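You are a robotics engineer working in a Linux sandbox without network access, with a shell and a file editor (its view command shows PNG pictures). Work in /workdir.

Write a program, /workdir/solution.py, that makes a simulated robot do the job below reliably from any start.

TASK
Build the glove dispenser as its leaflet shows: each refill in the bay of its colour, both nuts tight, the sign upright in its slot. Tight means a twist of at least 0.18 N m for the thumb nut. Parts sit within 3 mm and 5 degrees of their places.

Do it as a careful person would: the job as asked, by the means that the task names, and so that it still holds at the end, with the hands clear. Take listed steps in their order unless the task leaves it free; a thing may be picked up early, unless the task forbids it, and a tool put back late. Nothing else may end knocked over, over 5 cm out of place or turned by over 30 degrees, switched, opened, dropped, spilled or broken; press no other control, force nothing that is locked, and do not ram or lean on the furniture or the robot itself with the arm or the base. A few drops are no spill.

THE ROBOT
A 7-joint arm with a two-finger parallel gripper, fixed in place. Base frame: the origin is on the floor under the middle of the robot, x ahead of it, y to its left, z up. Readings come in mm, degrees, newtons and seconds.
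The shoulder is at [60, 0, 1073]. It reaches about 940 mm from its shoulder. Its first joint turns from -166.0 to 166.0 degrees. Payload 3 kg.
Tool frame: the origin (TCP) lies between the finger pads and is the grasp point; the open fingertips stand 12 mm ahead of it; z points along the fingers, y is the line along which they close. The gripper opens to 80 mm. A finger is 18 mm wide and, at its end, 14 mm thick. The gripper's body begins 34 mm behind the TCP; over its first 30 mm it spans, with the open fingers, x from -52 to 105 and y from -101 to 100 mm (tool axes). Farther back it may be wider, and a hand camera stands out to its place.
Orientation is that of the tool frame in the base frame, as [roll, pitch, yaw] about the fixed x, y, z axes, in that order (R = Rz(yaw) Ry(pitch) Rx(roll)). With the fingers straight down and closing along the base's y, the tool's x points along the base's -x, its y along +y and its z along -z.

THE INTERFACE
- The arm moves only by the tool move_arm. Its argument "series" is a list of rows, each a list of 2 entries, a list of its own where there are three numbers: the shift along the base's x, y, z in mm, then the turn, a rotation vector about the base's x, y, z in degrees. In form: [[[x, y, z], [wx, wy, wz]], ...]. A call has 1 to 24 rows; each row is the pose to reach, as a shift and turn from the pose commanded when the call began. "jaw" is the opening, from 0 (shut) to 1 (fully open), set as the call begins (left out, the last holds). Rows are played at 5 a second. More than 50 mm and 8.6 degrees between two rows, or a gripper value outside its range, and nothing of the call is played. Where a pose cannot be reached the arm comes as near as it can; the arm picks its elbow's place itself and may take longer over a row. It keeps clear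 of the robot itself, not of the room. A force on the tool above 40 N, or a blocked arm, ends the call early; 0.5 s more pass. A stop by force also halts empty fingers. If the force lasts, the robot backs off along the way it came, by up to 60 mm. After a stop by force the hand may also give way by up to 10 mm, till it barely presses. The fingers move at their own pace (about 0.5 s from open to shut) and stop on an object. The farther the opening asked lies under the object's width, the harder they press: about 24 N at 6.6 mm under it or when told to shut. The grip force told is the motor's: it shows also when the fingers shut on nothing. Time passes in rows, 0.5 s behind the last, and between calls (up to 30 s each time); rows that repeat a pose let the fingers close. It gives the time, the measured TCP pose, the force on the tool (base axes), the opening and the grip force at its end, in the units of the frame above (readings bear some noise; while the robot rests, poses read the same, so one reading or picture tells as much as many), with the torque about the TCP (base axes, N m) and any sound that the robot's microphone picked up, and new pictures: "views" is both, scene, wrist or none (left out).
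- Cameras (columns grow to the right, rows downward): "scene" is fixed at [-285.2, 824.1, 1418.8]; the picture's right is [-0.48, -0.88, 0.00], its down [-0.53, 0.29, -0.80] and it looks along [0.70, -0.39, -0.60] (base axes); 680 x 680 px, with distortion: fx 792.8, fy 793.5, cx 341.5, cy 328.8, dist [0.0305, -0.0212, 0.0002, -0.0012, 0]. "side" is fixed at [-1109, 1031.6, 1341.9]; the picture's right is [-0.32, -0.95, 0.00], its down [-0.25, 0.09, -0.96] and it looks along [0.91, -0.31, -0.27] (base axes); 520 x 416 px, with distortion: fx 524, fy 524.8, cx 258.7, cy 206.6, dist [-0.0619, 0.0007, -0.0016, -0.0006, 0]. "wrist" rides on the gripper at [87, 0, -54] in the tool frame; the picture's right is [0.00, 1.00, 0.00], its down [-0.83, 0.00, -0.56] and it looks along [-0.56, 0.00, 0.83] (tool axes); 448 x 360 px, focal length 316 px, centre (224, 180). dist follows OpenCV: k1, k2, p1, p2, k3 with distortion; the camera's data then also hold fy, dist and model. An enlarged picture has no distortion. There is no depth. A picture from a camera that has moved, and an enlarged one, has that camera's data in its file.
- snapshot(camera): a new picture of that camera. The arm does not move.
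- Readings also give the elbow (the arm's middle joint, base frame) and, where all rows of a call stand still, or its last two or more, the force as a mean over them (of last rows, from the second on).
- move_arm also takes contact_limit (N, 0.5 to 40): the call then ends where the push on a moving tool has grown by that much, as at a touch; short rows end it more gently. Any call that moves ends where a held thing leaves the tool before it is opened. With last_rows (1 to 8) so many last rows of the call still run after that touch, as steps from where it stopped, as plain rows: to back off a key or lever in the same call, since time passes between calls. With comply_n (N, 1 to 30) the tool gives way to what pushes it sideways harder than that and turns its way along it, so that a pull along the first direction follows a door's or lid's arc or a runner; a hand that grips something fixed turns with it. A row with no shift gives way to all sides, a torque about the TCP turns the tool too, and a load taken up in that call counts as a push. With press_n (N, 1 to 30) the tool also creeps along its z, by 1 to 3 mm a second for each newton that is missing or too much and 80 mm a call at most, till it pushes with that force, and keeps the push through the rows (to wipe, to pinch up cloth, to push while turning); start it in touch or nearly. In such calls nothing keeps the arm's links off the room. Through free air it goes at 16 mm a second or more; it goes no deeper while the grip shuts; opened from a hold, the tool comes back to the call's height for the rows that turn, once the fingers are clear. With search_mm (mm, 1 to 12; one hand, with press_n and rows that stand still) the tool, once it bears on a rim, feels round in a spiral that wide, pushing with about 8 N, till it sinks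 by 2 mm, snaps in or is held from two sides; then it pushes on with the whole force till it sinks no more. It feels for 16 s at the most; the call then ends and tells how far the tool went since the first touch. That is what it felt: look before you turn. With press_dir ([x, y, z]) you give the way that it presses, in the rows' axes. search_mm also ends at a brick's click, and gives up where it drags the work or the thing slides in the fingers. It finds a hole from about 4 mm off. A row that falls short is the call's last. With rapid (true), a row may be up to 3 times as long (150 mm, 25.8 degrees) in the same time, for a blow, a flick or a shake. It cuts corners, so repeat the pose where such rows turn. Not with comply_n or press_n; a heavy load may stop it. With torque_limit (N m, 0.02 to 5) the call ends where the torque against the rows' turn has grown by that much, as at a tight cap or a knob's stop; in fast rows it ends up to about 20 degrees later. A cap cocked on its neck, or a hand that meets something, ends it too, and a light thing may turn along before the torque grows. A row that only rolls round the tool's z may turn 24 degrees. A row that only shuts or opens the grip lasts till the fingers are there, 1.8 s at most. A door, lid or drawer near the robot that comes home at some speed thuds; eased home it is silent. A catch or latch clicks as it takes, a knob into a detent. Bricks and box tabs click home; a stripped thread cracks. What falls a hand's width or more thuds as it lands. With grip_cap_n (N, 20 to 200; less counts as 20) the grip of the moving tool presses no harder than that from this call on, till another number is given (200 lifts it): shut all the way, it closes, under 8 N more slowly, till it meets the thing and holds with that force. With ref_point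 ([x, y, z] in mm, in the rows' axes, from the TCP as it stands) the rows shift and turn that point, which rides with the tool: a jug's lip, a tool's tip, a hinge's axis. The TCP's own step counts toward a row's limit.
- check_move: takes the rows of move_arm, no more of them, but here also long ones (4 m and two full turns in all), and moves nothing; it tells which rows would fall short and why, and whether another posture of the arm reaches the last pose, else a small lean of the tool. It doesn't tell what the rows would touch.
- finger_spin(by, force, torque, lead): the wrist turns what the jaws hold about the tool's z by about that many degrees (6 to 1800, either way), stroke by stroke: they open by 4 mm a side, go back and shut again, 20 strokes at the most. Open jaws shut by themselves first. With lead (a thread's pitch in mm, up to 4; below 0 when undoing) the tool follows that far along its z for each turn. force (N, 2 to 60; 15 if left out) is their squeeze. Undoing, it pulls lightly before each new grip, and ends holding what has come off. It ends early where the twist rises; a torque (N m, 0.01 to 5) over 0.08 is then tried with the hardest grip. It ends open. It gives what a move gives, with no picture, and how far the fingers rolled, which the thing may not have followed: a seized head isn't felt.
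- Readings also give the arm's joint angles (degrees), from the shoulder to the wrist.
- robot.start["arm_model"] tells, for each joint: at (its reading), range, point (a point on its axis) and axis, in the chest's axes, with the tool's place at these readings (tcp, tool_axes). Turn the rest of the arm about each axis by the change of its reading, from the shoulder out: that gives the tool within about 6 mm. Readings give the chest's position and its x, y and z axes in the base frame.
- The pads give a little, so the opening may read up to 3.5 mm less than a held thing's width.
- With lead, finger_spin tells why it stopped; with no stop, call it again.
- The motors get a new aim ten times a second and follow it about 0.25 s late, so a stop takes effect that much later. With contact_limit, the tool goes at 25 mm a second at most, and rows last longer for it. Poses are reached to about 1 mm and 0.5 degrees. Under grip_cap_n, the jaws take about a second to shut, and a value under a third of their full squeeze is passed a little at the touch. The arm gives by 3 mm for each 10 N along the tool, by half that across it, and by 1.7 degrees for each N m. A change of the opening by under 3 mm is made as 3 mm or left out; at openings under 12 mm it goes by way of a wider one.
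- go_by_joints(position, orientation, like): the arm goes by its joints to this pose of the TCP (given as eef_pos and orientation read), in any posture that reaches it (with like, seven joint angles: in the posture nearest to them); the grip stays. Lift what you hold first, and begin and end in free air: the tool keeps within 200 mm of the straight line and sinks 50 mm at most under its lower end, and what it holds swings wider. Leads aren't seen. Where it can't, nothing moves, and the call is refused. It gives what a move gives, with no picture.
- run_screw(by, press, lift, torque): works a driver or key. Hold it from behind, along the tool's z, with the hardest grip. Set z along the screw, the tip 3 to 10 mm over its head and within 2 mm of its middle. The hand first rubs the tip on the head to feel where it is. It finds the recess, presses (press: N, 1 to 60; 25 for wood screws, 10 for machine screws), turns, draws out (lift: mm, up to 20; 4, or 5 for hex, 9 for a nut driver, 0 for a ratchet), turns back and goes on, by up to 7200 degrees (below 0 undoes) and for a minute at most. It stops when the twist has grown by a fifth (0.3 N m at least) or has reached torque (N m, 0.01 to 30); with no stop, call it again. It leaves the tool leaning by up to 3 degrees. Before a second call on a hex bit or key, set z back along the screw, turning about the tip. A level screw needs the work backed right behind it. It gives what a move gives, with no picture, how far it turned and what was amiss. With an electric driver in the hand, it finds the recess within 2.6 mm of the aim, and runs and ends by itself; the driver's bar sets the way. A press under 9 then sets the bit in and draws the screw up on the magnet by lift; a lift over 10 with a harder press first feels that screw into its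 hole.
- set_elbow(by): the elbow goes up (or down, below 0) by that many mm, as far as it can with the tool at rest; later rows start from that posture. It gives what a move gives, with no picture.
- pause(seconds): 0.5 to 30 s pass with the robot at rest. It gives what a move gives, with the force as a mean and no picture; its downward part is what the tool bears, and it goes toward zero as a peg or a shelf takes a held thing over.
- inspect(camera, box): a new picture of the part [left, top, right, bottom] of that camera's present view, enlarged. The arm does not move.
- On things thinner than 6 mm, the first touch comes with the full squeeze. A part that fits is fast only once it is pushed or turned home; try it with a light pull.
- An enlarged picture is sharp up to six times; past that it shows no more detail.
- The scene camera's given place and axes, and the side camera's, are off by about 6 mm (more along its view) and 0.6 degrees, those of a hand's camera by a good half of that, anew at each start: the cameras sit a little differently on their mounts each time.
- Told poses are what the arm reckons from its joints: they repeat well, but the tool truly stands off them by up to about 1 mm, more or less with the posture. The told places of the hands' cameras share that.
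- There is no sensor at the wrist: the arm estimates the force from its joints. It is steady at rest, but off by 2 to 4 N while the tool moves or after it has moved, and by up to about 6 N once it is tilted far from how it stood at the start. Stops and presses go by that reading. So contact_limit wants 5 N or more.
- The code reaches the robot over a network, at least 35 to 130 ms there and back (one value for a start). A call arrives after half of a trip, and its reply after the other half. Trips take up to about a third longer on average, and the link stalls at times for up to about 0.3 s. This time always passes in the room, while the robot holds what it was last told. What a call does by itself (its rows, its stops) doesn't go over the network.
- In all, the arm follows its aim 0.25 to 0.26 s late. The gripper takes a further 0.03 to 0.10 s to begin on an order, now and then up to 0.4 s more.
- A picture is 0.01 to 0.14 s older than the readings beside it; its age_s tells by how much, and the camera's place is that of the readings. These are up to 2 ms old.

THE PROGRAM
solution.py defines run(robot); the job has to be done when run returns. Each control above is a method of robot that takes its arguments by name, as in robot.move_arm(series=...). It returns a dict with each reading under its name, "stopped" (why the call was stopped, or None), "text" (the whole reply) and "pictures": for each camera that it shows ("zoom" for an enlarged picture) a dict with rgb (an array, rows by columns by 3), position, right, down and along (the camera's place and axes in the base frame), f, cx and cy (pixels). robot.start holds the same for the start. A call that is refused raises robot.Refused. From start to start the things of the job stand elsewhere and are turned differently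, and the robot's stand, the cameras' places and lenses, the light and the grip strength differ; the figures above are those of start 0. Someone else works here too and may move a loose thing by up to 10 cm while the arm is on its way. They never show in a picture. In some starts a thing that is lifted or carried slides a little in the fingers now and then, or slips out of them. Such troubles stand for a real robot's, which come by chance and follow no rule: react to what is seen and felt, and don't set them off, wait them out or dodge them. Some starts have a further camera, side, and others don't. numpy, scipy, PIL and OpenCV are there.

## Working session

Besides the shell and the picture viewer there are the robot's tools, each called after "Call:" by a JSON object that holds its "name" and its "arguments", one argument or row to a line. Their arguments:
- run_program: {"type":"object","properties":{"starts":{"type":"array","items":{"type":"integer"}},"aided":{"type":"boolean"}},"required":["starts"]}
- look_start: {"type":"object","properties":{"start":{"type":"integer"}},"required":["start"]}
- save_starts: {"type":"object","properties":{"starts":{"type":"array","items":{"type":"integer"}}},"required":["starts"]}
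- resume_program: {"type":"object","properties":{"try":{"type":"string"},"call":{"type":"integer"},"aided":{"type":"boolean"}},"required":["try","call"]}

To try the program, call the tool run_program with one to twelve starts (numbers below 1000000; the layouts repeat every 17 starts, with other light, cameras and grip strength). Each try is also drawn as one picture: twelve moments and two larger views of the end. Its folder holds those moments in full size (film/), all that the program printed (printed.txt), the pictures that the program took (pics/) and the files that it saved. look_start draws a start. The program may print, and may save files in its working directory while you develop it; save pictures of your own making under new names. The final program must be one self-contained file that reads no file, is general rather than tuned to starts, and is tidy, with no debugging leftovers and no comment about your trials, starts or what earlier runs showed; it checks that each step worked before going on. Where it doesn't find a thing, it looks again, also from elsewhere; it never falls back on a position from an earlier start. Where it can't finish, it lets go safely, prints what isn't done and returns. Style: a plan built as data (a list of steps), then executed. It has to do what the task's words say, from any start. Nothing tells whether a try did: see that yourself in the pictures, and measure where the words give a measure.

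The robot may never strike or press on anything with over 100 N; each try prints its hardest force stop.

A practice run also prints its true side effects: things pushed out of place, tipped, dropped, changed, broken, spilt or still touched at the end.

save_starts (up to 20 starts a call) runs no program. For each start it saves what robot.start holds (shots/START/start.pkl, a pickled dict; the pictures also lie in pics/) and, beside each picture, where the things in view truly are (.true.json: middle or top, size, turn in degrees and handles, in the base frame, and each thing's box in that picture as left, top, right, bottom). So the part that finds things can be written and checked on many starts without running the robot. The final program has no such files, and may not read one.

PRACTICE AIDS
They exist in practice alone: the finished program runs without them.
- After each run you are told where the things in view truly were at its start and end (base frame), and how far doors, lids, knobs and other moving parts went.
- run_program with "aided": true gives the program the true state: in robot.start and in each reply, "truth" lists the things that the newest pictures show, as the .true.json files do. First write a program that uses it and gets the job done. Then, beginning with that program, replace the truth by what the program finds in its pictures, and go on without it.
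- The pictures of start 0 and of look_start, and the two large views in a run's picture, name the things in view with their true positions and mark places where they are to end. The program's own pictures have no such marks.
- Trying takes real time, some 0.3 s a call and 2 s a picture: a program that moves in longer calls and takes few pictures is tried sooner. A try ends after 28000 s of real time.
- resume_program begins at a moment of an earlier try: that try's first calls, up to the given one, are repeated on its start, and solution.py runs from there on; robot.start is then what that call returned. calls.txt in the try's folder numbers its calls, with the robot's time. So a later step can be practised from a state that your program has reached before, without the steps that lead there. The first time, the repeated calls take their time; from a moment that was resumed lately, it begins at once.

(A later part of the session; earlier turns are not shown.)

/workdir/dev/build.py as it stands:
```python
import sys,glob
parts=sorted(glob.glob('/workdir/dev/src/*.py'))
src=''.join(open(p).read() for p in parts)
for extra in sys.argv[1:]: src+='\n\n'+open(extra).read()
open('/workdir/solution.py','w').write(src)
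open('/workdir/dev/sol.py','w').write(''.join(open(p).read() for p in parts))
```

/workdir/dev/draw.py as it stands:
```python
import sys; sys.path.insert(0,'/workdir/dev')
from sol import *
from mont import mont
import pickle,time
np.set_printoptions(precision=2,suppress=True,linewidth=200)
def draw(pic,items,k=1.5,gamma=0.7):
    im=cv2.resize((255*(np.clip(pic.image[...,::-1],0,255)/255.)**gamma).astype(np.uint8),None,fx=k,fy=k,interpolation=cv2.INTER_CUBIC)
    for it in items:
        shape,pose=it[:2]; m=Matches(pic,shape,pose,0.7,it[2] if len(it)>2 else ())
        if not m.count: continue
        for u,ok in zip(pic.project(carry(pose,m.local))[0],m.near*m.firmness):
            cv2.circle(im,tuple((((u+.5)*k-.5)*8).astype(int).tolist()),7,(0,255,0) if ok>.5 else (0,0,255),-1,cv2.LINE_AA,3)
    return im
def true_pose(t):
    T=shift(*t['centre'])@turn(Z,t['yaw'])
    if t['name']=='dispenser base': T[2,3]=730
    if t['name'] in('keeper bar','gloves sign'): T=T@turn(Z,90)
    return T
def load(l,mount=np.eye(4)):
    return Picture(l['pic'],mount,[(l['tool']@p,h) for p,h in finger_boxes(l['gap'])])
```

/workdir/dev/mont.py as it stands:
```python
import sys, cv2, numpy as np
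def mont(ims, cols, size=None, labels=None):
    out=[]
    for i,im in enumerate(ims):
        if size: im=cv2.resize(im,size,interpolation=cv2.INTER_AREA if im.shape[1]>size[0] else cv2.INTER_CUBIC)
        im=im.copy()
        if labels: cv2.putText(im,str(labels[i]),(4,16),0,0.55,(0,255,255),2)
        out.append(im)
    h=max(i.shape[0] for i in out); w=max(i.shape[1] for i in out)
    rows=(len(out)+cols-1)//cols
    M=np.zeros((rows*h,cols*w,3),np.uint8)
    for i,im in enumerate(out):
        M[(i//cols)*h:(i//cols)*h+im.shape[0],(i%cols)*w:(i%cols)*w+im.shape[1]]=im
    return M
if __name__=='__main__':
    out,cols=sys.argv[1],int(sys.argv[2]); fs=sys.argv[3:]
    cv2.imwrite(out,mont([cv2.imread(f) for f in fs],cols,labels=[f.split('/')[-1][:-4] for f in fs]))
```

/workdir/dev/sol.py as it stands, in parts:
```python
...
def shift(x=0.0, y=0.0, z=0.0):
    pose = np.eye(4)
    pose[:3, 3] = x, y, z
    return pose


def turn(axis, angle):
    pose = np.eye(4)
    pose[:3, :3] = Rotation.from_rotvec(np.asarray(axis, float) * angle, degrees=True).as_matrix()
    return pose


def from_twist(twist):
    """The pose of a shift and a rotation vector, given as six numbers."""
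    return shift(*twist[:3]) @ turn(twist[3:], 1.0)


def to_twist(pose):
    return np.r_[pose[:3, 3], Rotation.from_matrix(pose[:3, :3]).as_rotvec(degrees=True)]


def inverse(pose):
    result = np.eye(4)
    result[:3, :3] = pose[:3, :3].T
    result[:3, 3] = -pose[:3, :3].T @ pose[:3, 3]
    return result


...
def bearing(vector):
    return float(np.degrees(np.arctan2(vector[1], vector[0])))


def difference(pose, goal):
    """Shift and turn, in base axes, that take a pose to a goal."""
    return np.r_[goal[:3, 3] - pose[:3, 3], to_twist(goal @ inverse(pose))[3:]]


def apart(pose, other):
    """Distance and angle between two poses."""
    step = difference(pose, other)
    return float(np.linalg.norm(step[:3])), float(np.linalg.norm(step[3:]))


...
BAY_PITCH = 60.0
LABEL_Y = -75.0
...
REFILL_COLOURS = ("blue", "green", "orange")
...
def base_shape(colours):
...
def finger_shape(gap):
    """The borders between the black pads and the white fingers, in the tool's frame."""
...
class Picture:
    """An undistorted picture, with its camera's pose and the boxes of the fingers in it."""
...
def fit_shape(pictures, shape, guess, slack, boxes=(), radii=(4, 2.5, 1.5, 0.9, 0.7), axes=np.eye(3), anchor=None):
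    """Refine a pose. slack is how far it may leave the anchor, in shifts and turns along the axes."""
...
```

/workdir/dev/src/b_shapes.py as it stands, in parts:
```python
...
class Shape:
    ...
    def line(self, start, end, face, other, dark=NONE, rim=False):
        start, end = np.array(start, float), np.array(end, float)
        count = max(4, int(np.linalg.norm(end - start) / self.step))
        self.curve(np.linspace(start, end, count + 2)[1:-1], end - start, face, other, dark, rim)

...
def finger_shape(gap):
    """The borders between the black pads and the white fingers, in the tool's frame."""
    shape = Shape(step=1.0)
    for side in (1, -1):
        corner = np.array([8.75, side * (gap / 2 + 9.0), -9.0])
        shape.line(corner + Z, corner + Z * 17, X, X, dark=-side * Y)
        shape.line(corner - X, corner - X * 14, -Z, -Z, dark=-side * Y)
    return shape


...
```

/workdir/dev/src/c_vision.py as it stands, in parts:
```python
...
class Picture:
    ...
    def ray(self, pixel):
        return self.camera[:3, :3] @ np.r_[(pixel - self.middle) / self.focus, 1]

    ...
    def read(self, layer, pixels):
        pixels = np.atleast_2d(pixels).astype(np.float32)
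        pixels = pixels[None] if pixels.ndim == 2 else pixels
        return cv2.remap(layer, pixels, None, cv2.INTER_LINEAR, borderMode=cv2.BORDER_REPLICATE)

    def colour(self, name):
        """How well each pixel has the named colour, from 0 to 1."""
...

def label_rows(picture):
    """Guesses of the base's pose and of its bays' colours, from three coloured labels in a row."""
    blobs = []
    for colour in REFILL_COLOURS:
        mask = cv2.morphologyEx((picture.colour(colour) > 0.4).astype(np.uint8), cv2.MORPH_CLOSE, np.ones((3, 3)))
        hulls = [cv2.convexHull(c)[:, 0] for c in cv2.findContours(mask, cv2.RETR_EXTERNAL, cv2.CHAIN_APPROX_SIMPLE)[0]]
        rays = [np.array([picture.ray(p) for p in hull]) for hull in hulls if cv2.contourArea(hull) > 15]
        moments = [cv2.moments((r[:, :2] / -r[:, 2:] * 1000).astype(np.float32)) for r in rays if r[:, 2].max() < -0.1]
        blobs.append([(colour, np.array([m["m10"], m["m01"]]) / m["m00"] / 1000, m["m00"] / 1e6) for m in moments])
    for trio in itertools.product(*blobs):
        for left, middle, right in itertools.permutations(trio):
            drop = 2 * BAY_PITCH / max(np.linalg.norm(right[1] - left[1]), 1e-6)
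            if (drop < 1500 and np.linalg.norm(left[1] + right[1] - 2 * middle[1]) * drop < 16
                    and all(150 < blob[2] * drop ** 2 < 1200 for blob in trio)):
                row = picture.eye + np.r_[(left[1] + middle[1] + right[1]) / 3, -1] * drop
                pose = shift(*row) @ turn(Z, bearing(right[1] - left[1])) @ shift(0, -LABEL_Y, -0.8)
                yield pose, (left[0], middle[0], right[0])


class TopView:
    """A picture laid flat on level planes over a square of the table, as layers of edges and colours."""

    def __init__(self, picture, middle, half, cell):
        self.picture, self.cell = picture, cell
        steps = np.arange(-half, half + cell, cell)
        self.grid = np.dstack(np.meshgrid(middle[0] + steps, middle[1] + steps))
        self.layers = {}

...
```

View /workdir/v/a.png

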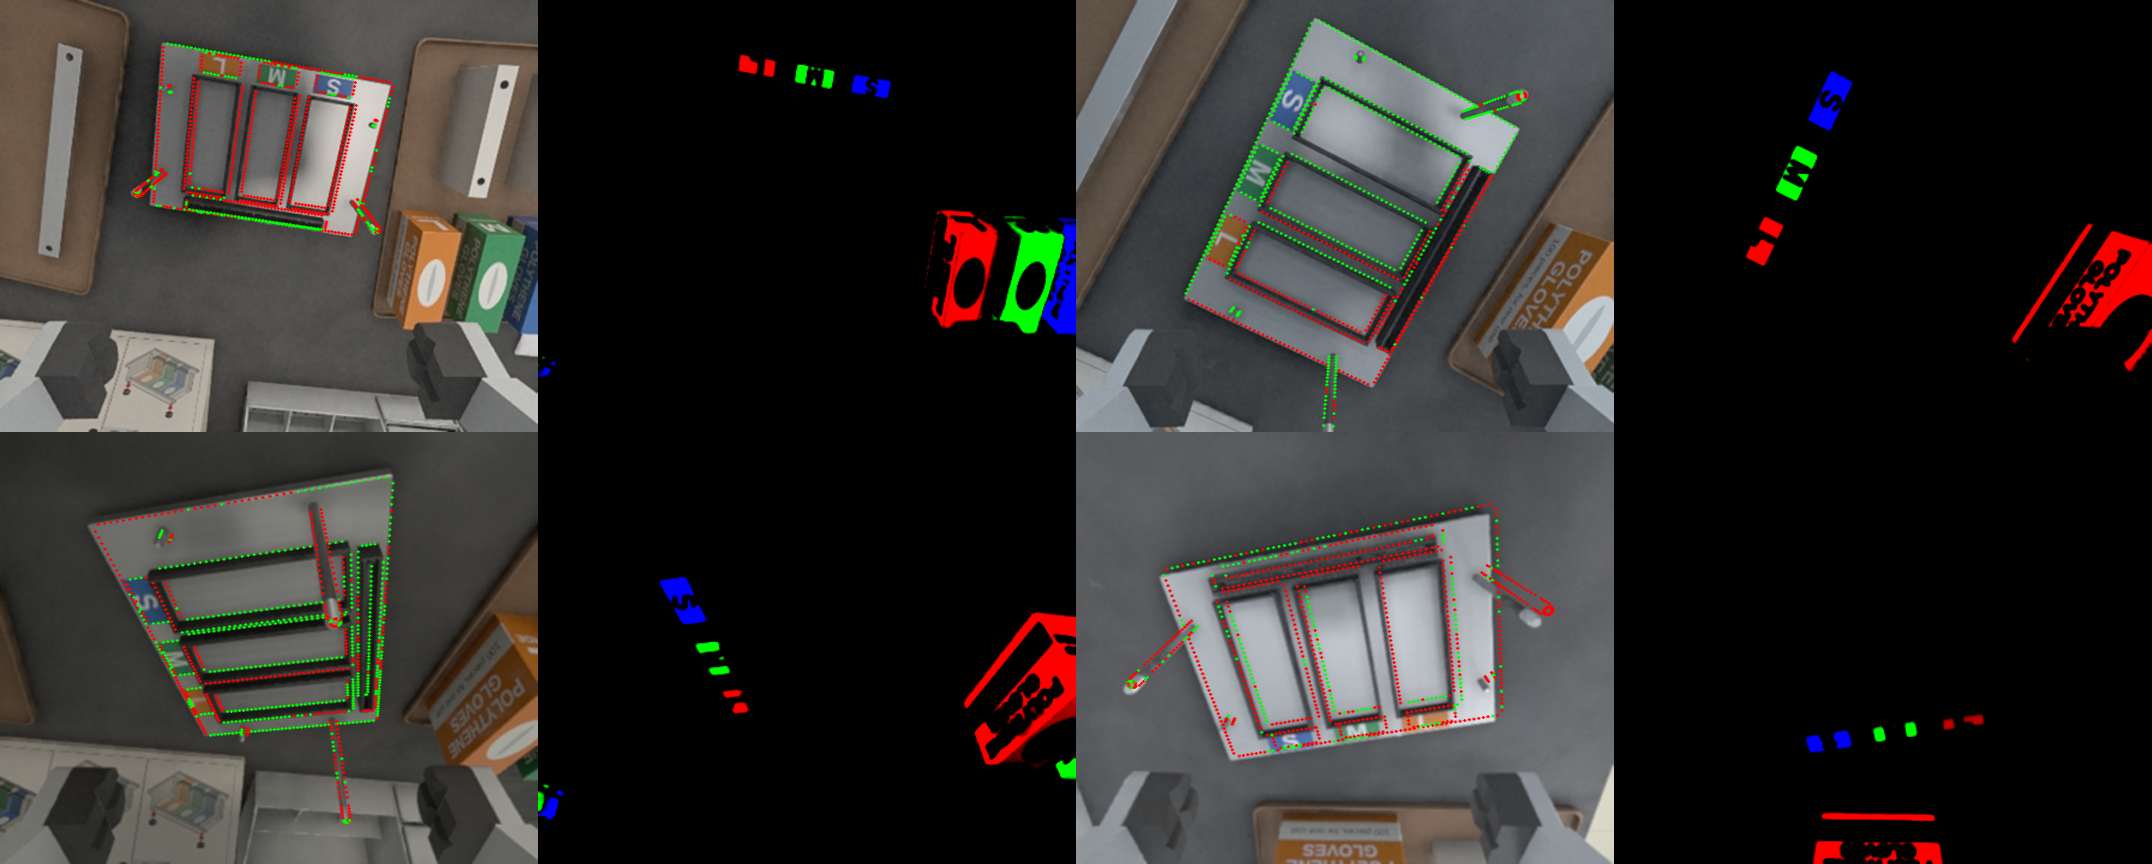

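```bash
cd /workdir && python - <<'E'
import re
p='dev/src/c_vision.py'; s=open(p).read()
a=s.index('def label_rows'); b=s.index('class TopView')
s=s[:a]+'''def colour_patches(picture, colour, bridge):
    """Middles and areas of a colour's patches on a level plane 1 mm under the eye; small gaps are bridged."""
    mask = (picture.colour(colour) > 0.4).astype(np.uint8)
    count, groups = cv2.connectedComponents(cv2.dilate(mask, np.ones((bridge, bridge))))
    for number in range(1, count):
        hull = cv2.convexHull(cv2.findNonZero(mask * (groups == number)))[:, 0]
        rays = np.array([picture.ray(pixel) for pixel in hull])
        if cv2.contourArea(hull) > 15 and rays[:, 2].max() < -0.1:
            moments = cv2.moments((rays[:, :2] / -rays[:, 2:] * 1000).astype(np.float32))
            yield colour, np.array([moments["m10"], moments["m01"]]) / moments["m00"] / 1000, moments["m00"] / 1e6


def label_rows(picture):
    """Guesses of the base's pose and of its bays' colours, from three coloured labels in a row."""
    guesses = []
    for bridge in (31, 21, 13, 7, 3):
        for trio in itertools.product(*(colour_patches(picture, colour, bridge) for colour in REFILL_COLOURS)):
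            for left, middle, right in itertools.permutations(trio):
                drop = 2 * BAY_PITCH / max(np.linalg.norm(right[1] - left[1]), 1e-6)
                if (drop < 1500 and np.linalg.norm(left[1] + right[1] - 2 * middle[1]) * drop < 16
                        and all(150 < patch[2] * drop ** 2 < 1200 for patch in trio)):
                    row = picture.eye + np.r_[(left[1] + middle[1] + right[1]) / 3, -1] * drop
                    pose = shift(*row) @ turn(Z, bearing(right[1] - left[1])) @ shift(0, -LABEL_Y, -0.8)
                    if all(apart(pose, other)[0] > 5 for other, _ in guesses):
                        guesses.append((pose, (left[0], middle[0], right[0])))
    return guesses


'''+s[b:]
open(p,'w').write(s)
E
python dev/build.py && python dev/v1.py
```

```text
0 2 2 blue [0.94 1.   0.95] [ 2.7  -0.99  1.65 -0.12 -0.7  -0.65] [0.54 1.  ] 0.2
0 5 6 blue [0.93 0.98 0.86] [ 0.12 -0.66  1.31  0.16 -0.41 -0.4 ] [0.43 0.98] 0.6
0 6 6 blue [0.92 1.   0.9 ] [-2.88  0.77  1.74 -0.05 -0.52 -0.59] [0.43 1.  ] 0.6
0 7 6 blue [0.84 1.   0.8 ] [-1.26  0.25  1.99  0.31 -0.39 -0.29] [0.48 1.  ] 0.6
0 8 6 blue [0.97 0.99 0.98] [ 1.14  2.43  1.59  0.22  0.05 -0.3 ] [0.37 0.98] 0.6
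0 9 2 blue [0.95 0.84 0.96] [-1.29  4.52  2.89 -0.23  0.13 -0.31] [0.28 0.86] 0.2
1 2 2 blue [0.92 1.   0.98] [ 0.03  0.53  2.72  0.12 -0.09 -0.01] [0.27 1.  ] 0.2
1 5 4 blue [0.9  1.   0.91] [-0.05  0.14  2.44  0.21  0.11  0.06] [0.35 1.  ] 0.4
1 6 2 blue [0.88 0.92 0.92] [ 0.86  0.06  2.51 -0.13 -0.33  0.02] [0.19 0.96] 0.2
1 7 6 blue [0.86 1.   0.87] [-0.3  -0.16  2.46  0.34 -0.13  0.03] [0.34 1.  ] 0.6
1 8 6 blue [0.89 1.   0.87] [-0.11 -1.18  2.35  0.11  0.3   0.03] [0.47 1.  ] 0.4
1 9 6 blue [0.92 1.   0.95] [ 0.76 -1.39  2.49 -0.15  0.17  0.02] [0.37 1.  ] 0.4
2 2 4 blue [0.92 0.97 0.99] [ 2.32  2.83  2.21  0.16 -0.03  0.36] [0.64 0.97] 0.3
2 5 10 blue [0.91 1.   0.86] [ 1.72  2.12  1.57  0.05 -0.09  0.31] [0.48 1.  ] 0.6
2 6 2 blue [0.88 1.   0.9 ] [ 5.01 -0.67  3.16  0.15 -0.31  0.52] [0.4 1. ] 0.1
2 7 6 blue [0.76 1.   0.81] [ 1.68  2.12  3.91  0.41 -0.08  0.48] [0.43 0.83] 0.4
2 8 6 blue [0.93 0.99 0.99] [-2.48 -0.66  2.31 -0.1   0.27  0.5 ] [0.32 0.99] 0.4
2 9 2 blue [0.93 0.84 0.96] [-0.11 -4.95  2.27 -0.29 -0.02  0.39] [0.27 0.85] 0.1
3 2 4 blue [0.92 0.99 0.95] [-0.03 -2.6   2.64 -0.14  0.28 -0.07] [0.26 0.99] 0.3
3 5 6 blue [0.92 1.   0.99] [ 0.58 -1.65  3.67 -0.3   0.32 -0.05] [0.35 1.  ] 0.6
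3 6 2 blue [0.88 1.   0.87] [ 0.68  0.17  2.88 -0.08  0.22 -0.11] [0.25 0.89] 0.2
3 7 2 blue [0.9  0.99 0.91] [ 0.06 -2.55  2.62 -0.26  0.14 -0.09] [0.27 1.  ] 0.2
3 8 2 blue [0.9  1.   0.82] [ 2.49 -2.85  3.5  -0.26 -0.04 -0.05] [0.53 1.  ] 0.2
3 9 6 blue [0.89 0.99 0.86] [ 3.55 -0.75  3.51  0.22 -0.23 -0.05] [0.48 0.99] 0.6
4 2 2 blue [0.85 0.97 0.95] [-1.51 -2.66 -0.25  0.05 -0.25  0.15] [0.3  0.96] 0.2
4 5 6 blue [0.9  0.99 0.99] [-1.95 -3.08  0.19  0.18 -0.13  0.16] [0.4  0.99] 0.6
4 6 6 blue [0.9  1.   0.87] [-1.26 -0.22 -1.32 -0.06 -0.37  0.19] [0.41 1.  ] 0.6
4 7 4 blue [0.87 1.   0.91] [-1.24 -2.13 -0.72  0.25 -0.18  0.23] [0.31 1.  ] 0.4
4 8 2 blue [0.91 0.92 0.96] [ 1.15 -2.91 -0.66 -0.01  0.31  0.18] [0.27 0.95] 0.2
4 9 2 blue [0.91 0.93 0.98] [ 1.9  -0.45 -0.87 -0.45  0.27  0.14] [0.39 0.93] 0.2
5 2 2 blue [0.85 0.9  0.97] [ 8.25  3.58 -2.94  0.43 -1.24 -0.66] [0.3 0.9] 0.2
5 5 2 blue [0.92 0.93 0.96] [ 7.03  2.67 -2.68 -0.06 -0.05 -0.53] [0.29 0.92] 0.2
5 6 6 blue [0.85 1.   0.78] [ 5.59 -5.66 -0.14 -0.16 -0.28 -0.53] [0.48 0.99] 0.6
5 7 8 blue [0.8  1.   0.86] [ 8.25  3.9   1.36  0.19 -0.15 -0.54] [0.35 1.  ] 0.8
5 8 2 blue [0.82 0.84 0.96] [-1.63  7.43 -1.07  0.16  0.29 -0.54] [0.31 0.82] 0.2
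5 9 2 blue [0.9  0.87 0.92] [-6.14 -0.75 -2.61 -0.26  0.23 -0.54] [0.36 0.87] 0.2
7 2 2 blue [0.93 0.97 0.99] [ 0.02  4.39 -3.2   0.47 -0.17 -0.44] [0.3  0.96] 0.2
7 5 6 blue [0.9  1.   0.96] [-0.87  2.91 -2.6   0.49 -0.03 -0.42] [0.35 1.  ] 0.6
7 6 2 blue [0.89 1.   0.91] [ 4.06  1.3  -2.24 -0.04 -0.59 -0.27] [0.2  0.92] 0.2
7 7 2 blue [0.81 0.99 0.86] [ 1.39  5.25 -1.6   0.78 -0.   -0.14] [0.36 1.  ] 0.2
7 8 10 blue [0.88 1.   0.79] [-2.29  0.78 -2.62  0.26  0.72 -0.33] [0.52 1.  ] 0.9
7 9 10 blue [0.9  1.   0.97] [ 0.56 -1.86 -2.99 -0.55  0.2  -0.31] [0.35 0.99] 1.0
8 2 4 blue [0.89 0.99 0.98] [ 2.54 -3.35 12.21  0.02 -0.11  0.09] [0.23 0.99] 0.3
8 5 6 blue [0.87 1.   0.95] [ 3.1  -1.33 12.53 -0.03 -0.05  0.16] [0.31 1.  ] 0.4
8 6 2 blue [0.88 1.   0.91] [-4.1   0.09 12.02 -0.37  0.06  0.04] [0.2  0.91] 0.2
8 7 2 blue [0.78 0.98 0.82] [-1.02 -6.22 10.93  0.16 -0.18 -0.01] [0.42 0.98] 0.2
8 8 10 blue [0.86 1.   0.82] [ 4.21  0.6  12.65  0.2   0.05  0.13] [0.47 1.  ] 0.6
8 9 10 blue [0.87 0.99 0.96] [ 0.    3.49 12.14  0.05  0.34  0.08] [0.33 0.99] 0.6
9 2 none
9 5 6 blue [0.9  1.   0.97] [ 6.01 -2.31 10.13  0.21 -0.37 -0.81] [0.4 1. ] 0.4
9 6 2 blue [0.92 1.   0.9 ] [-2.78 -3.48  9.97 -0.13 -0.54 -0.88] [0.26 0.86] 0.1
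9 7 2 blue [0.85 0.95 0.95] [ 3.32 -6.67  9.59  0.47 -0.04 -0.87] [0.23 0.97] 0.1
9 8 6 blue [0.9  0.99 0.87] [ 6.16  2.83 10.24  0.2   0.29 -0.8 ] [0.46 0.99] 0.4
9 9 4 blue [0.85 0.94 0.84] [-1.27  4.24  9.9  -0.12  0.34 -0.87] [0.42 0.94] 0.3
scene 0 6 [0.77 0.99 0.55 0.98] [ -6.31 -11.61   3.14  -0.43  -0.04  -0.93]
scene 1 2 [0.81 0.98 0.22 0.91] [-0.09 -3.94  4.55  0.19 -0.03 -0.45]
scene 2 6 [0.9  1.   0.38 0.83] [ 1.54  5.6  -9.4   0.47  0.07  0.28]
scene 3 2 [0.77 0.76 0.27 0.67] [-3.2  15.02  8.35  0.84 -0.18 -0.06]
scene 4 0
scene 5 4 [0.81 0.98 0.22 0.94] [ 5.82 13.93  4.07  0.6  -0.35 -0.31]
scene 6 6 [0.83 1.   0.34 0.83] [-16.05 -10.33   6.53  -0.36   0.28   0.44]
scene 7 2 [0.83 0.97 0.16 0.87] [13.94  9.64  7.68  0.47 -0.76 -0.32]
scene 8 2 [0.82 0.92 0.23 0.85] [-4.73 14.8  -2.61 -0.07  0.43  0.8 ]
scene 9 2 [0.85 0.8  0.31 0.75] [ 8.77 14.92  4.34  0.44 -0.34 -0.7 ]
scene 10 6 [0.76 1.   0.38 0.8 ] [ 1.87 14.84 -3.04  0.5  -0.05  0.38]
scene 11 4 [0.78 0.98 0.19 0.98] [-16.06 -20.89 -16.34  -0.68   0.57   0.04]
scene 12 2 [0.89 0.84 0.35 0.8 ] [ 8.21  9.13  9.62  0.5  -0.33  0.2 ]
scene 13 4 [0.87 0.99 0.26 0.89] [ 5.7  -5.76  6.8  -0.13 -0.68 -0.7 ]
scene 14 2 [0.82 0.98 0.18 0.98] [ 2.62 -2.84  5.69 -0.36  0.16  0.08]
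scene 15 2 [0.83 0.86 0.2  0.77] [-6.96  5.85  2.56  0.04 -0.14 -0.06]
scene 16 0
```

```bash
cd /workdir && python - <<'E'
import json,pickle
import numpy as np
for s in range(17):
    T=json.load(open(f'shots/{s}/pics/000_scene.true.json'))['things']
    d=pickle.load(open(f'shots/{s}/start.pkl','rb'))
    b=[t for t in T if t['name']=='dispenser base'][0]
    print(s,b['centre'],b['size'],b['yaw'],d['chest position'],d['eef_pos'],list(d['pictures']))
print(T)
E
```

```text
0 [435.0, 480.0, 774.0] [240.0, 174.0, 108.0] -47.0 [-0.1, -0.1, 1072.8] [-10.7, 453.4, 1042.6] ['scene', 'wrist', 'side']
1 [266.0, 627.0, 774.0] [240.0, 174.0, 108.0] 45.0 [-0.2, -0.2, 1073.0] [-13.8, 526.5, 1027.6] ['scene', 'wrist', 'side']
2 [422.0, 446.0, 774.0] [240.0, 174.0, 108.0] -46.0 [0.0, 0.1, 1073.1] [-3.3, 485.1, 1048.5] ['scene', 'wrist', 'side']
3 [435.0, 538.0, 774.0] [240.0, 174.0, 108.0] 65.0 [0.1, -0.0, 1072.7] [-16.8, 398.0, 1020.1] ['scene', 'wrist', 'side']
4 [468.0, 520.0, 774.0] [240.0, 174.0, 108.0] -138.0 [0.1, 0.1, 1073.0] [290.3, 470.1, 1006.8] ['scene', 'wrist', 'side']
5 [494.0, 514.0, 774.0] [240.0, 174.0, 108.0] -124.0 [-0.1, -0.0, 1073.0] [431.7, 110.3, 1005.7] ['scene', 'wrist', 'side']
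6 [469.0, 513.0, 774.0] [240.0, 174.0, 108.0] -49.0 [0.0, 0.1, 1072.8] [494.4, 185.8, 1106.4] ['scene', 'wrist', 'side']
7 [522.0, 491.0, 774.0] [240.0, 174.0, 108.0] 40.0 [-0.1, 0.0, 1073.1] [388.6, 290.6, 1041.7] ['scene', 'wrist', 'side']
8 [476.0, 438.0, 774.0] [240.0, 174.0, 108.0] 29.0 [0.1, -0.0, 1073.0] [541.5, 45.7, 1017.7] ['scene', 'wrist', 'side']
9 [338.0, 371.0, 774.0] [240.0, 174.0, 108.0] 73.0 [-0.1, 0.1, 1073.0] [147.3, 500.3, 1064.1] ['scene', 'wrist', 'side']
10 [382.0, 492.0, 774.0] [240.0, 174.0, 108.0] -157.0 [-0.1, -0.0, 1073.0] [173.3, 419.2, 1092.6] ['scene', 'wrist', 'side']
11 [318.0, 563.0, 774.0] [240.0, 174.0, 108.0] -48.0 [0.0, 0.0, 1072.9] [208.1, 340.4, 1013.0] ['scene', 'wrist', 'side']
12 [297.0, 553.0, 774.0] [240.0, 174.0, 108.0] -155.0 [-0.1, 0.1, 1073.1] [-28.2, 399.0, 1097.2] ['scene', 'wrist', 'side']
13 [442.0, 470.0, 774.0] [240.0, 174.0, 108.0] -49.0 [-0.1, -0.1, 1072.8] [482.0, 55.4, 1033.0] ['scene', 'wrist', 'side']
14 [421.0, 531.0, 774.0] [240.0, 174.0, 108.0] -39.0 [0.1, -0.2, 1073.0] [148.9, 342.5, 1016.6] ['scene', 'wrist', 'side']
15 [498.0, 463.0, 774.0] [240.0, 174.0, 108.0] 24.0 [-0.2, 0.0, 1073.2] [199.1, 404.7, 1027.3] ['scene', 'wrist', 'side']
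16 [553.0, 375.0, 774.0] [240.0, 174.0, 108.0] -48.0 [0.0, -0.1, 1073.0] [216.9, 386.0, 1015.2] ['scene', 'wrist', 'side']
[{'name': 'dispenser base', 'centre': [553.0, 375.0, 774.0], 'size': [240.0, 174.0, 108.0], 'yaw': -48.0, 'tilt': 0, 'foot_top_z': [720.0, 828.0], 'box': [293, 255, 501, 476]}, {'name': 'side cheek', 'centre': [329.0, 586.0, 760.0], 'size': [18.0, 120.0, 73.0], 'yaw': -47.0, 'tilt': 0, 'foot_top_z': [724.0, 797.0], 'box': [221, 510, 333, 614]}, {'name': 'side cheek', 'centre': [384.0, 527.0, 760.0], 'size': [18.0, 120.0, 73.0], 'yaw': -47.0, 'tilt': 0, 'foot_top_z': [724.0, 797.0], 'box': [267, 454, 373, 551]}, {'name': 'blue glove refill', 'centre': [426.0, 711.0, 760.0], 'size': [40.0, 116.0, 72.0], 'yaw': -47.0, 'tilt': 0, 'foot_top_z': [724.0, 796.0], 'box': [81, 457, 202, 570]}, {'name': 'green glove refill', 'centre': [471.0, 663.0, 760.0], 'size': [40.0, 116.0, 72.0], 'yaw': -47.0, 'tilt': 0, 'foot_top_z': [724.0, 796.0], 'box': [124, 416, 238, 522]}, {'name': 'orange glove refill', 'centre': [516.0, 614.0, 760.0], 'size': [40.0, 116.0, 72.0], 'yaw': -47.0, 'tilt': 0, 'foot_top_z': [724.0, 796.0], 'box': [163, 377, 271, 477]}, {'name': 'keeper bar', 'centre': [775.0, 248.0, 729.0], 'size': [238.0, 24.0, 10.0], 'yaw': 27.0, 'tilt': 0, 'foot_top_z': [724.0, 734.0], 'box': [370, 207, 500, 293]}, {'name': 'gloves sign', 'centre': [875.0, 195.0, 791.0], 'size': [150.0, 4.0, 135.0], 'yaw': 27.0, 'tilt': 0, 'foot_top_z': [724.0, 859.0], 'box': [406, 111, 487, 227]}, {'name': 'thumb nut', 'centre': [762.0, 143.0, 731.0], 'size': [26.0, 26.0, 15.0], 'yaw': -63.0, 'tilt': 0, 'foot_top_z': [724.0, 739.0], 'box': [491, 229, 510, 246]}, {'name': 'thumb nut', 'centre': [708.0, 116.0, 731.0], 'size': [26.0, 26.0, 15.0], 'yaw': -63.0, 'tilt': 0, 'foot_top_z':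 [724.0, 739.0], 'box': [524, 248, 535, 265]}, {'name': 'refill tray', 'centre': [414.0, 610.0, 725.0], 'size': [200.0, 330.0, 11.0], 'yaw': -47.0, 'tilt': 0, 'foot_top_z': [720.0, 731.0], 'box': [71, 411, 412, 669]}]
```

```bash
cd /workdir && cat > dev/v3.py <<'E'
from draw import *
def calib(obs,fing=None):
    # obs: (picture, fit)
    B0=obs[0][1].pose; B0=shift(*B0[:3,3])@turn(Z,bearing(B0[:3,0]))
    W=[np.linalg.cholesky(np.linalg.inv(np.linalg.inv(f.information)+np.diag([.3,.3,.3,.06,.06,.06])**2)).T for p,f in obs]
    def res(x):
        M=from_twist(x[:6]); B=B0@from_twist(x[6:])
        r=[w@difference(p.told@M@inverse(p.camera)@f.pose,B) for (p,f),w in zip(obs,W)]
        return np.concatenate(r+[x[:6]/[4,4,8,.4,.4,.4],x[9:11]/.03])
    s=least_squares(res,np.zeros(12)); 
    return from_twist(s.x[:6]),B0@from_twist(s.x[6:]),np.sqrt(np.diag(np.linalg.inv(s.jac.T@s.jac))),np.sqrt(np.mean(s.fun**2))
if __name__=='__main__':
  ims=[]; out={}
  for s in (0,1,2,3,4,5,7,8,9):
    L=pickle.load(open(f'runs/009_start{s}/log.pkl','rb'))
    tp=[true_pose(t) for l in L for t in l['truth'] if t['name']=='dispenser base'][0]
    obs=[]
    for l in L[5:]:
        p=load(l); F=[fit_shape([p],base_shape(c),g,(20,20,30,2,2,10),radii=(6,4,2.5,1.5,.9,.7)) for g,c in label_rows(p)]
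        obs.append((p,max(F,key=lambda f:f.score)))
    M,B,sd,rms=calib(obs); out[s]=(M,B)
    print(s,to_twist(M),difference(tp,B),sd[:9],round(rms,2))
    pics=[Picture(l['pic'],M) for l in L[3:5]]
    f=fit_shape(pics,finger_shape(L[3]['gap']),L[3]['tool'],(5,5,5,.05,.05,.05),radii=(2,1.2,.7,.4,.3))
    print('    finger',to_twist(inverse(L[3]['tool'])@f.pose),round(f.support,2),L[3]['gap'])
    if s in(0,8): ims+=[draw(p,[(finger_shape(L[3]['gap']),f.pose)],k=1) for p in pics]
  cv2.imwrite('v/a.png',mont(ims,4)); pickle.dump(out,open('dev/cal009.pkl','wb'))
E
python dev/v3.py
```

```text
0 [ 1.49  2.84  0.5   0.33  0.08 -0.13] [-1.17  1.96  1.96  0.   -0.07 -0.22] [0.51 0.37 0.59 0.04 0.1  0.17 0.14 0.14 0.65] 1.35
    finger [-0.47 -0.01  0.3   0.   -0.   -0.  ] 0.59 79.9
1 [-0.52  0.93  0.4   0.3  -0.04  0.12] [ 0.45 -0.61  1.79  0.    0.01 -0.1 ] [0.48 0.37 0.59 0.04 0.09 0.16 0.15 0.14 0.65] 0.41
    finger [ 1.47 -0.07 -0.35  0.   -0.    0.  ] 0.57 80.0
2 [-1.42 -2.03 -1.21  0.17 -0.13 -0.25] [ 1.33 -1.36  2.42 -0.01 -0.02  0.61] [0.53 0.37 0.59 0.04 0.1  0.18 0.14 0.14 0.65] 0.63
    finger [-1.68 -0.21  2.17  0.   -0.   -0.  ] 0.5 80.0
3 [-0.3  -0.65  2.11 -0.28 -0.09  0.18] [ 1.88 -1.22  1.71 -0.02  0.01 -0.26] [0.42 0.37 0.59 0.04 0.08 0.13 0.14 0.15 0.65] 0.53
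    finger [-0.05 -1.45  3.24  0.    0.   -0.  ] 0.82 80.0
4 [ 0.21  4.28 -0.98  0.31 -0.12 -0.04] [-0.09 -1.34  1.35 -0.04 -0.01  0.17] [0.41 0.38 0.6  0.04 0.07 0.13 0.14 0.14 0.66] 0.65
    finger [-0.43  0.44 -0.34  0.   -0.   -0.  ] 0.34 80.0
5 [ 3.2  -3.52 -5.51  0.26 -0.02 -0.03] [ 1.01  0.43  1.6  -0.02  0.01 -0.51] [0.47 0.38 0.6  0.04 0.08 0.15 0.14 0.15 0.65] 0.64
    finger [-0.63 -0.33  0.06  0.    0.    0.  ] 0.66 79.9
7 [-1.14  3.08 -5.4   0.51 -0.22 -0.4 ] [ 0.57  0.95  2.44  0.    0.01 -0.03] [0.44 0.38 0.59 0.04 0.08 0.14 0.14 0.14 0.64] 0.57
    finger [ 0.13  1.28 -0.32  0.   -0.   -0.  ] 0.58 80.0
8 [ 1.88 -1.29 10.11  0.2   0.22 -0.02] [ 0.67  0.23  2.19 -0.    0.03  0.19] [0.47 0.37 0.59 0.04 0.09 0.15 0.14 0.14 0.65] 0.65
    finger [-0.72 -0.5  -0.    0.    0.    0.  ] 0.97 80.0
9 [ 3.8  -0.19  7.72  0.41  0.25 -0.56] [ 1.65 -0.11  2.21 -0.   -0.02 -0.25] [0.43 0.37 0.6  0.04 0.08 0.14 0.14 0.15 0.66] 0.66
    finger [-0.59 -0.75  0.59  0.   -0.    0.  ] 0.78 79.9
```

View /workdir/v/a.png

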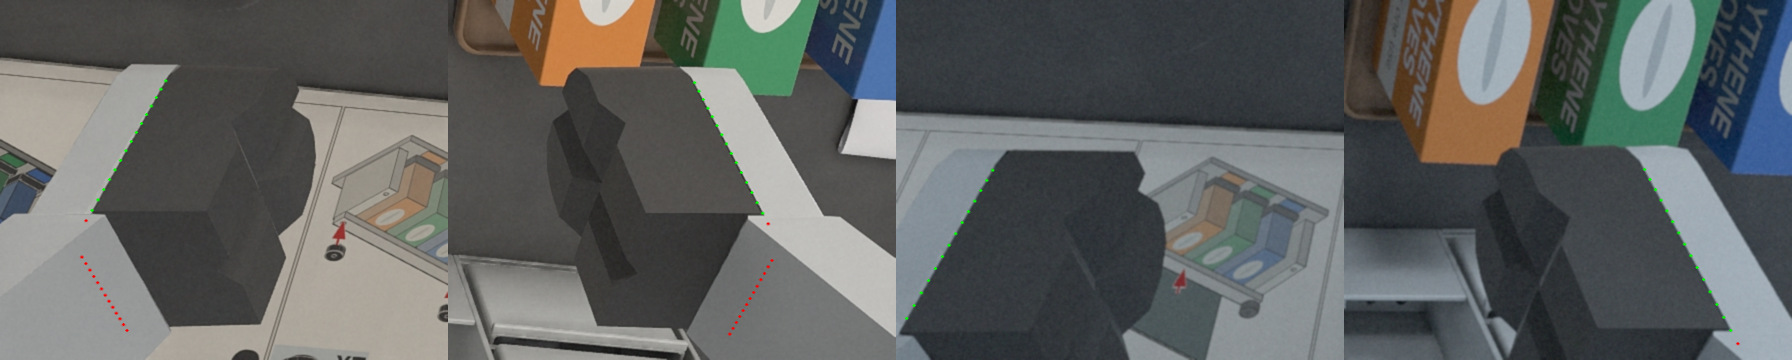

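```bash
cd /workdir && python - <<'E'
p='dev/src/b_shapes.py'; s=open(p).read()
s=s.replace("        shape.line(corner - X, corner - X * 14, -Z, -Z, dark=-side * Y)\n","        shape.line(corner - side * Y * 1.5, corner - side * Y * 7.5, X, X)\n")
open(p,'w').write(s)
E
python dev/build.py; python dev/v3.py | grep finger
```

```text
    finger [-0.47 -0.01  0.03 -0.   -0.    0.  ] 0.65 79.9
    finger [ 1.47 -0.07 -0.88  0.    0.    0.  ] 0.58 80.0
    finger [-1.45 -0.35  0.39  0.   -0.   -0.  ] 0.32 80.0
    finger [ 0.3  -1.22 -0.43  0.    0.    0.  ] 0.61 80.0
    finger [ 0.15  0.06 -0.3   0.   -0.    0.  ] 0.31 80.0
    finger [-0.64 -0.34  0.85  0.    0.    0.  ] 0.63 79.9
    finger [ 0.13  1.27  0.24  0.   -0.   -0.  ] 0.58 80.0
    finger [-0.72 -0.5  -0.    0.    0.    0.  ] 0.97 80.0
    finger [-0.59 -0.74  0.79  0.   -0.    0.  ] 0.66 79.9
```

View /workdir/v/a.png

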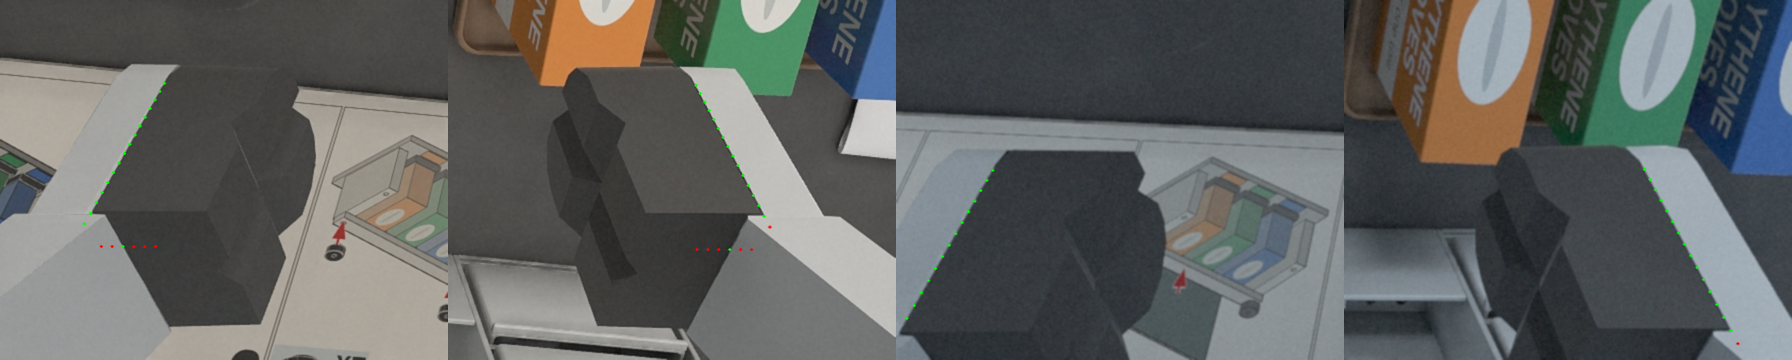

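```bash
cd /workdir && sed -i 's/side \* (gap \/ 2 + 9.0), -9.0\])/side * (gap \/ 2 + 9.0), -5.0])/; s/corner + Z, corner + Z \* 17/corner + Z, corner + Z * 14/' dev/src/b_shapes.py && python dev/build.py; python dev/v3.py | grep finger
```

```text
    finger [-0.47 -0.02 -0.85  0.01  0.   -0.01] 1.0 79.9
    finger [ 1.47 -0.08 -0.57  0.   -0.   -0.  ] 1.0 80.0
    finger [-0.88 -0.72  0.28  0.   -0.   -0.  ] 0.68 80.0
    finger [ 0.31 -1.22 -1.47  0.    0.   -0.  ] 0.86 80.0
    finger [-0.51  0.48  0.89 -0.   -0.    0.  ] 0.69 80.0
    finger [-0.63 -0.34  0.55  0.   -0.    0.  ] 0.57 79.9
    finger [ 0.13  1.27 -0.54  0.02 -0.   -0.01] 1.0 80.0
    finger [-0.72 -0.51 -0.97  0.    0.   -0.  ] 0.89 80.0
    finger [-0.59 -0.75 -1.55  0.   -0.    0.  ] 0.8 79.9
```

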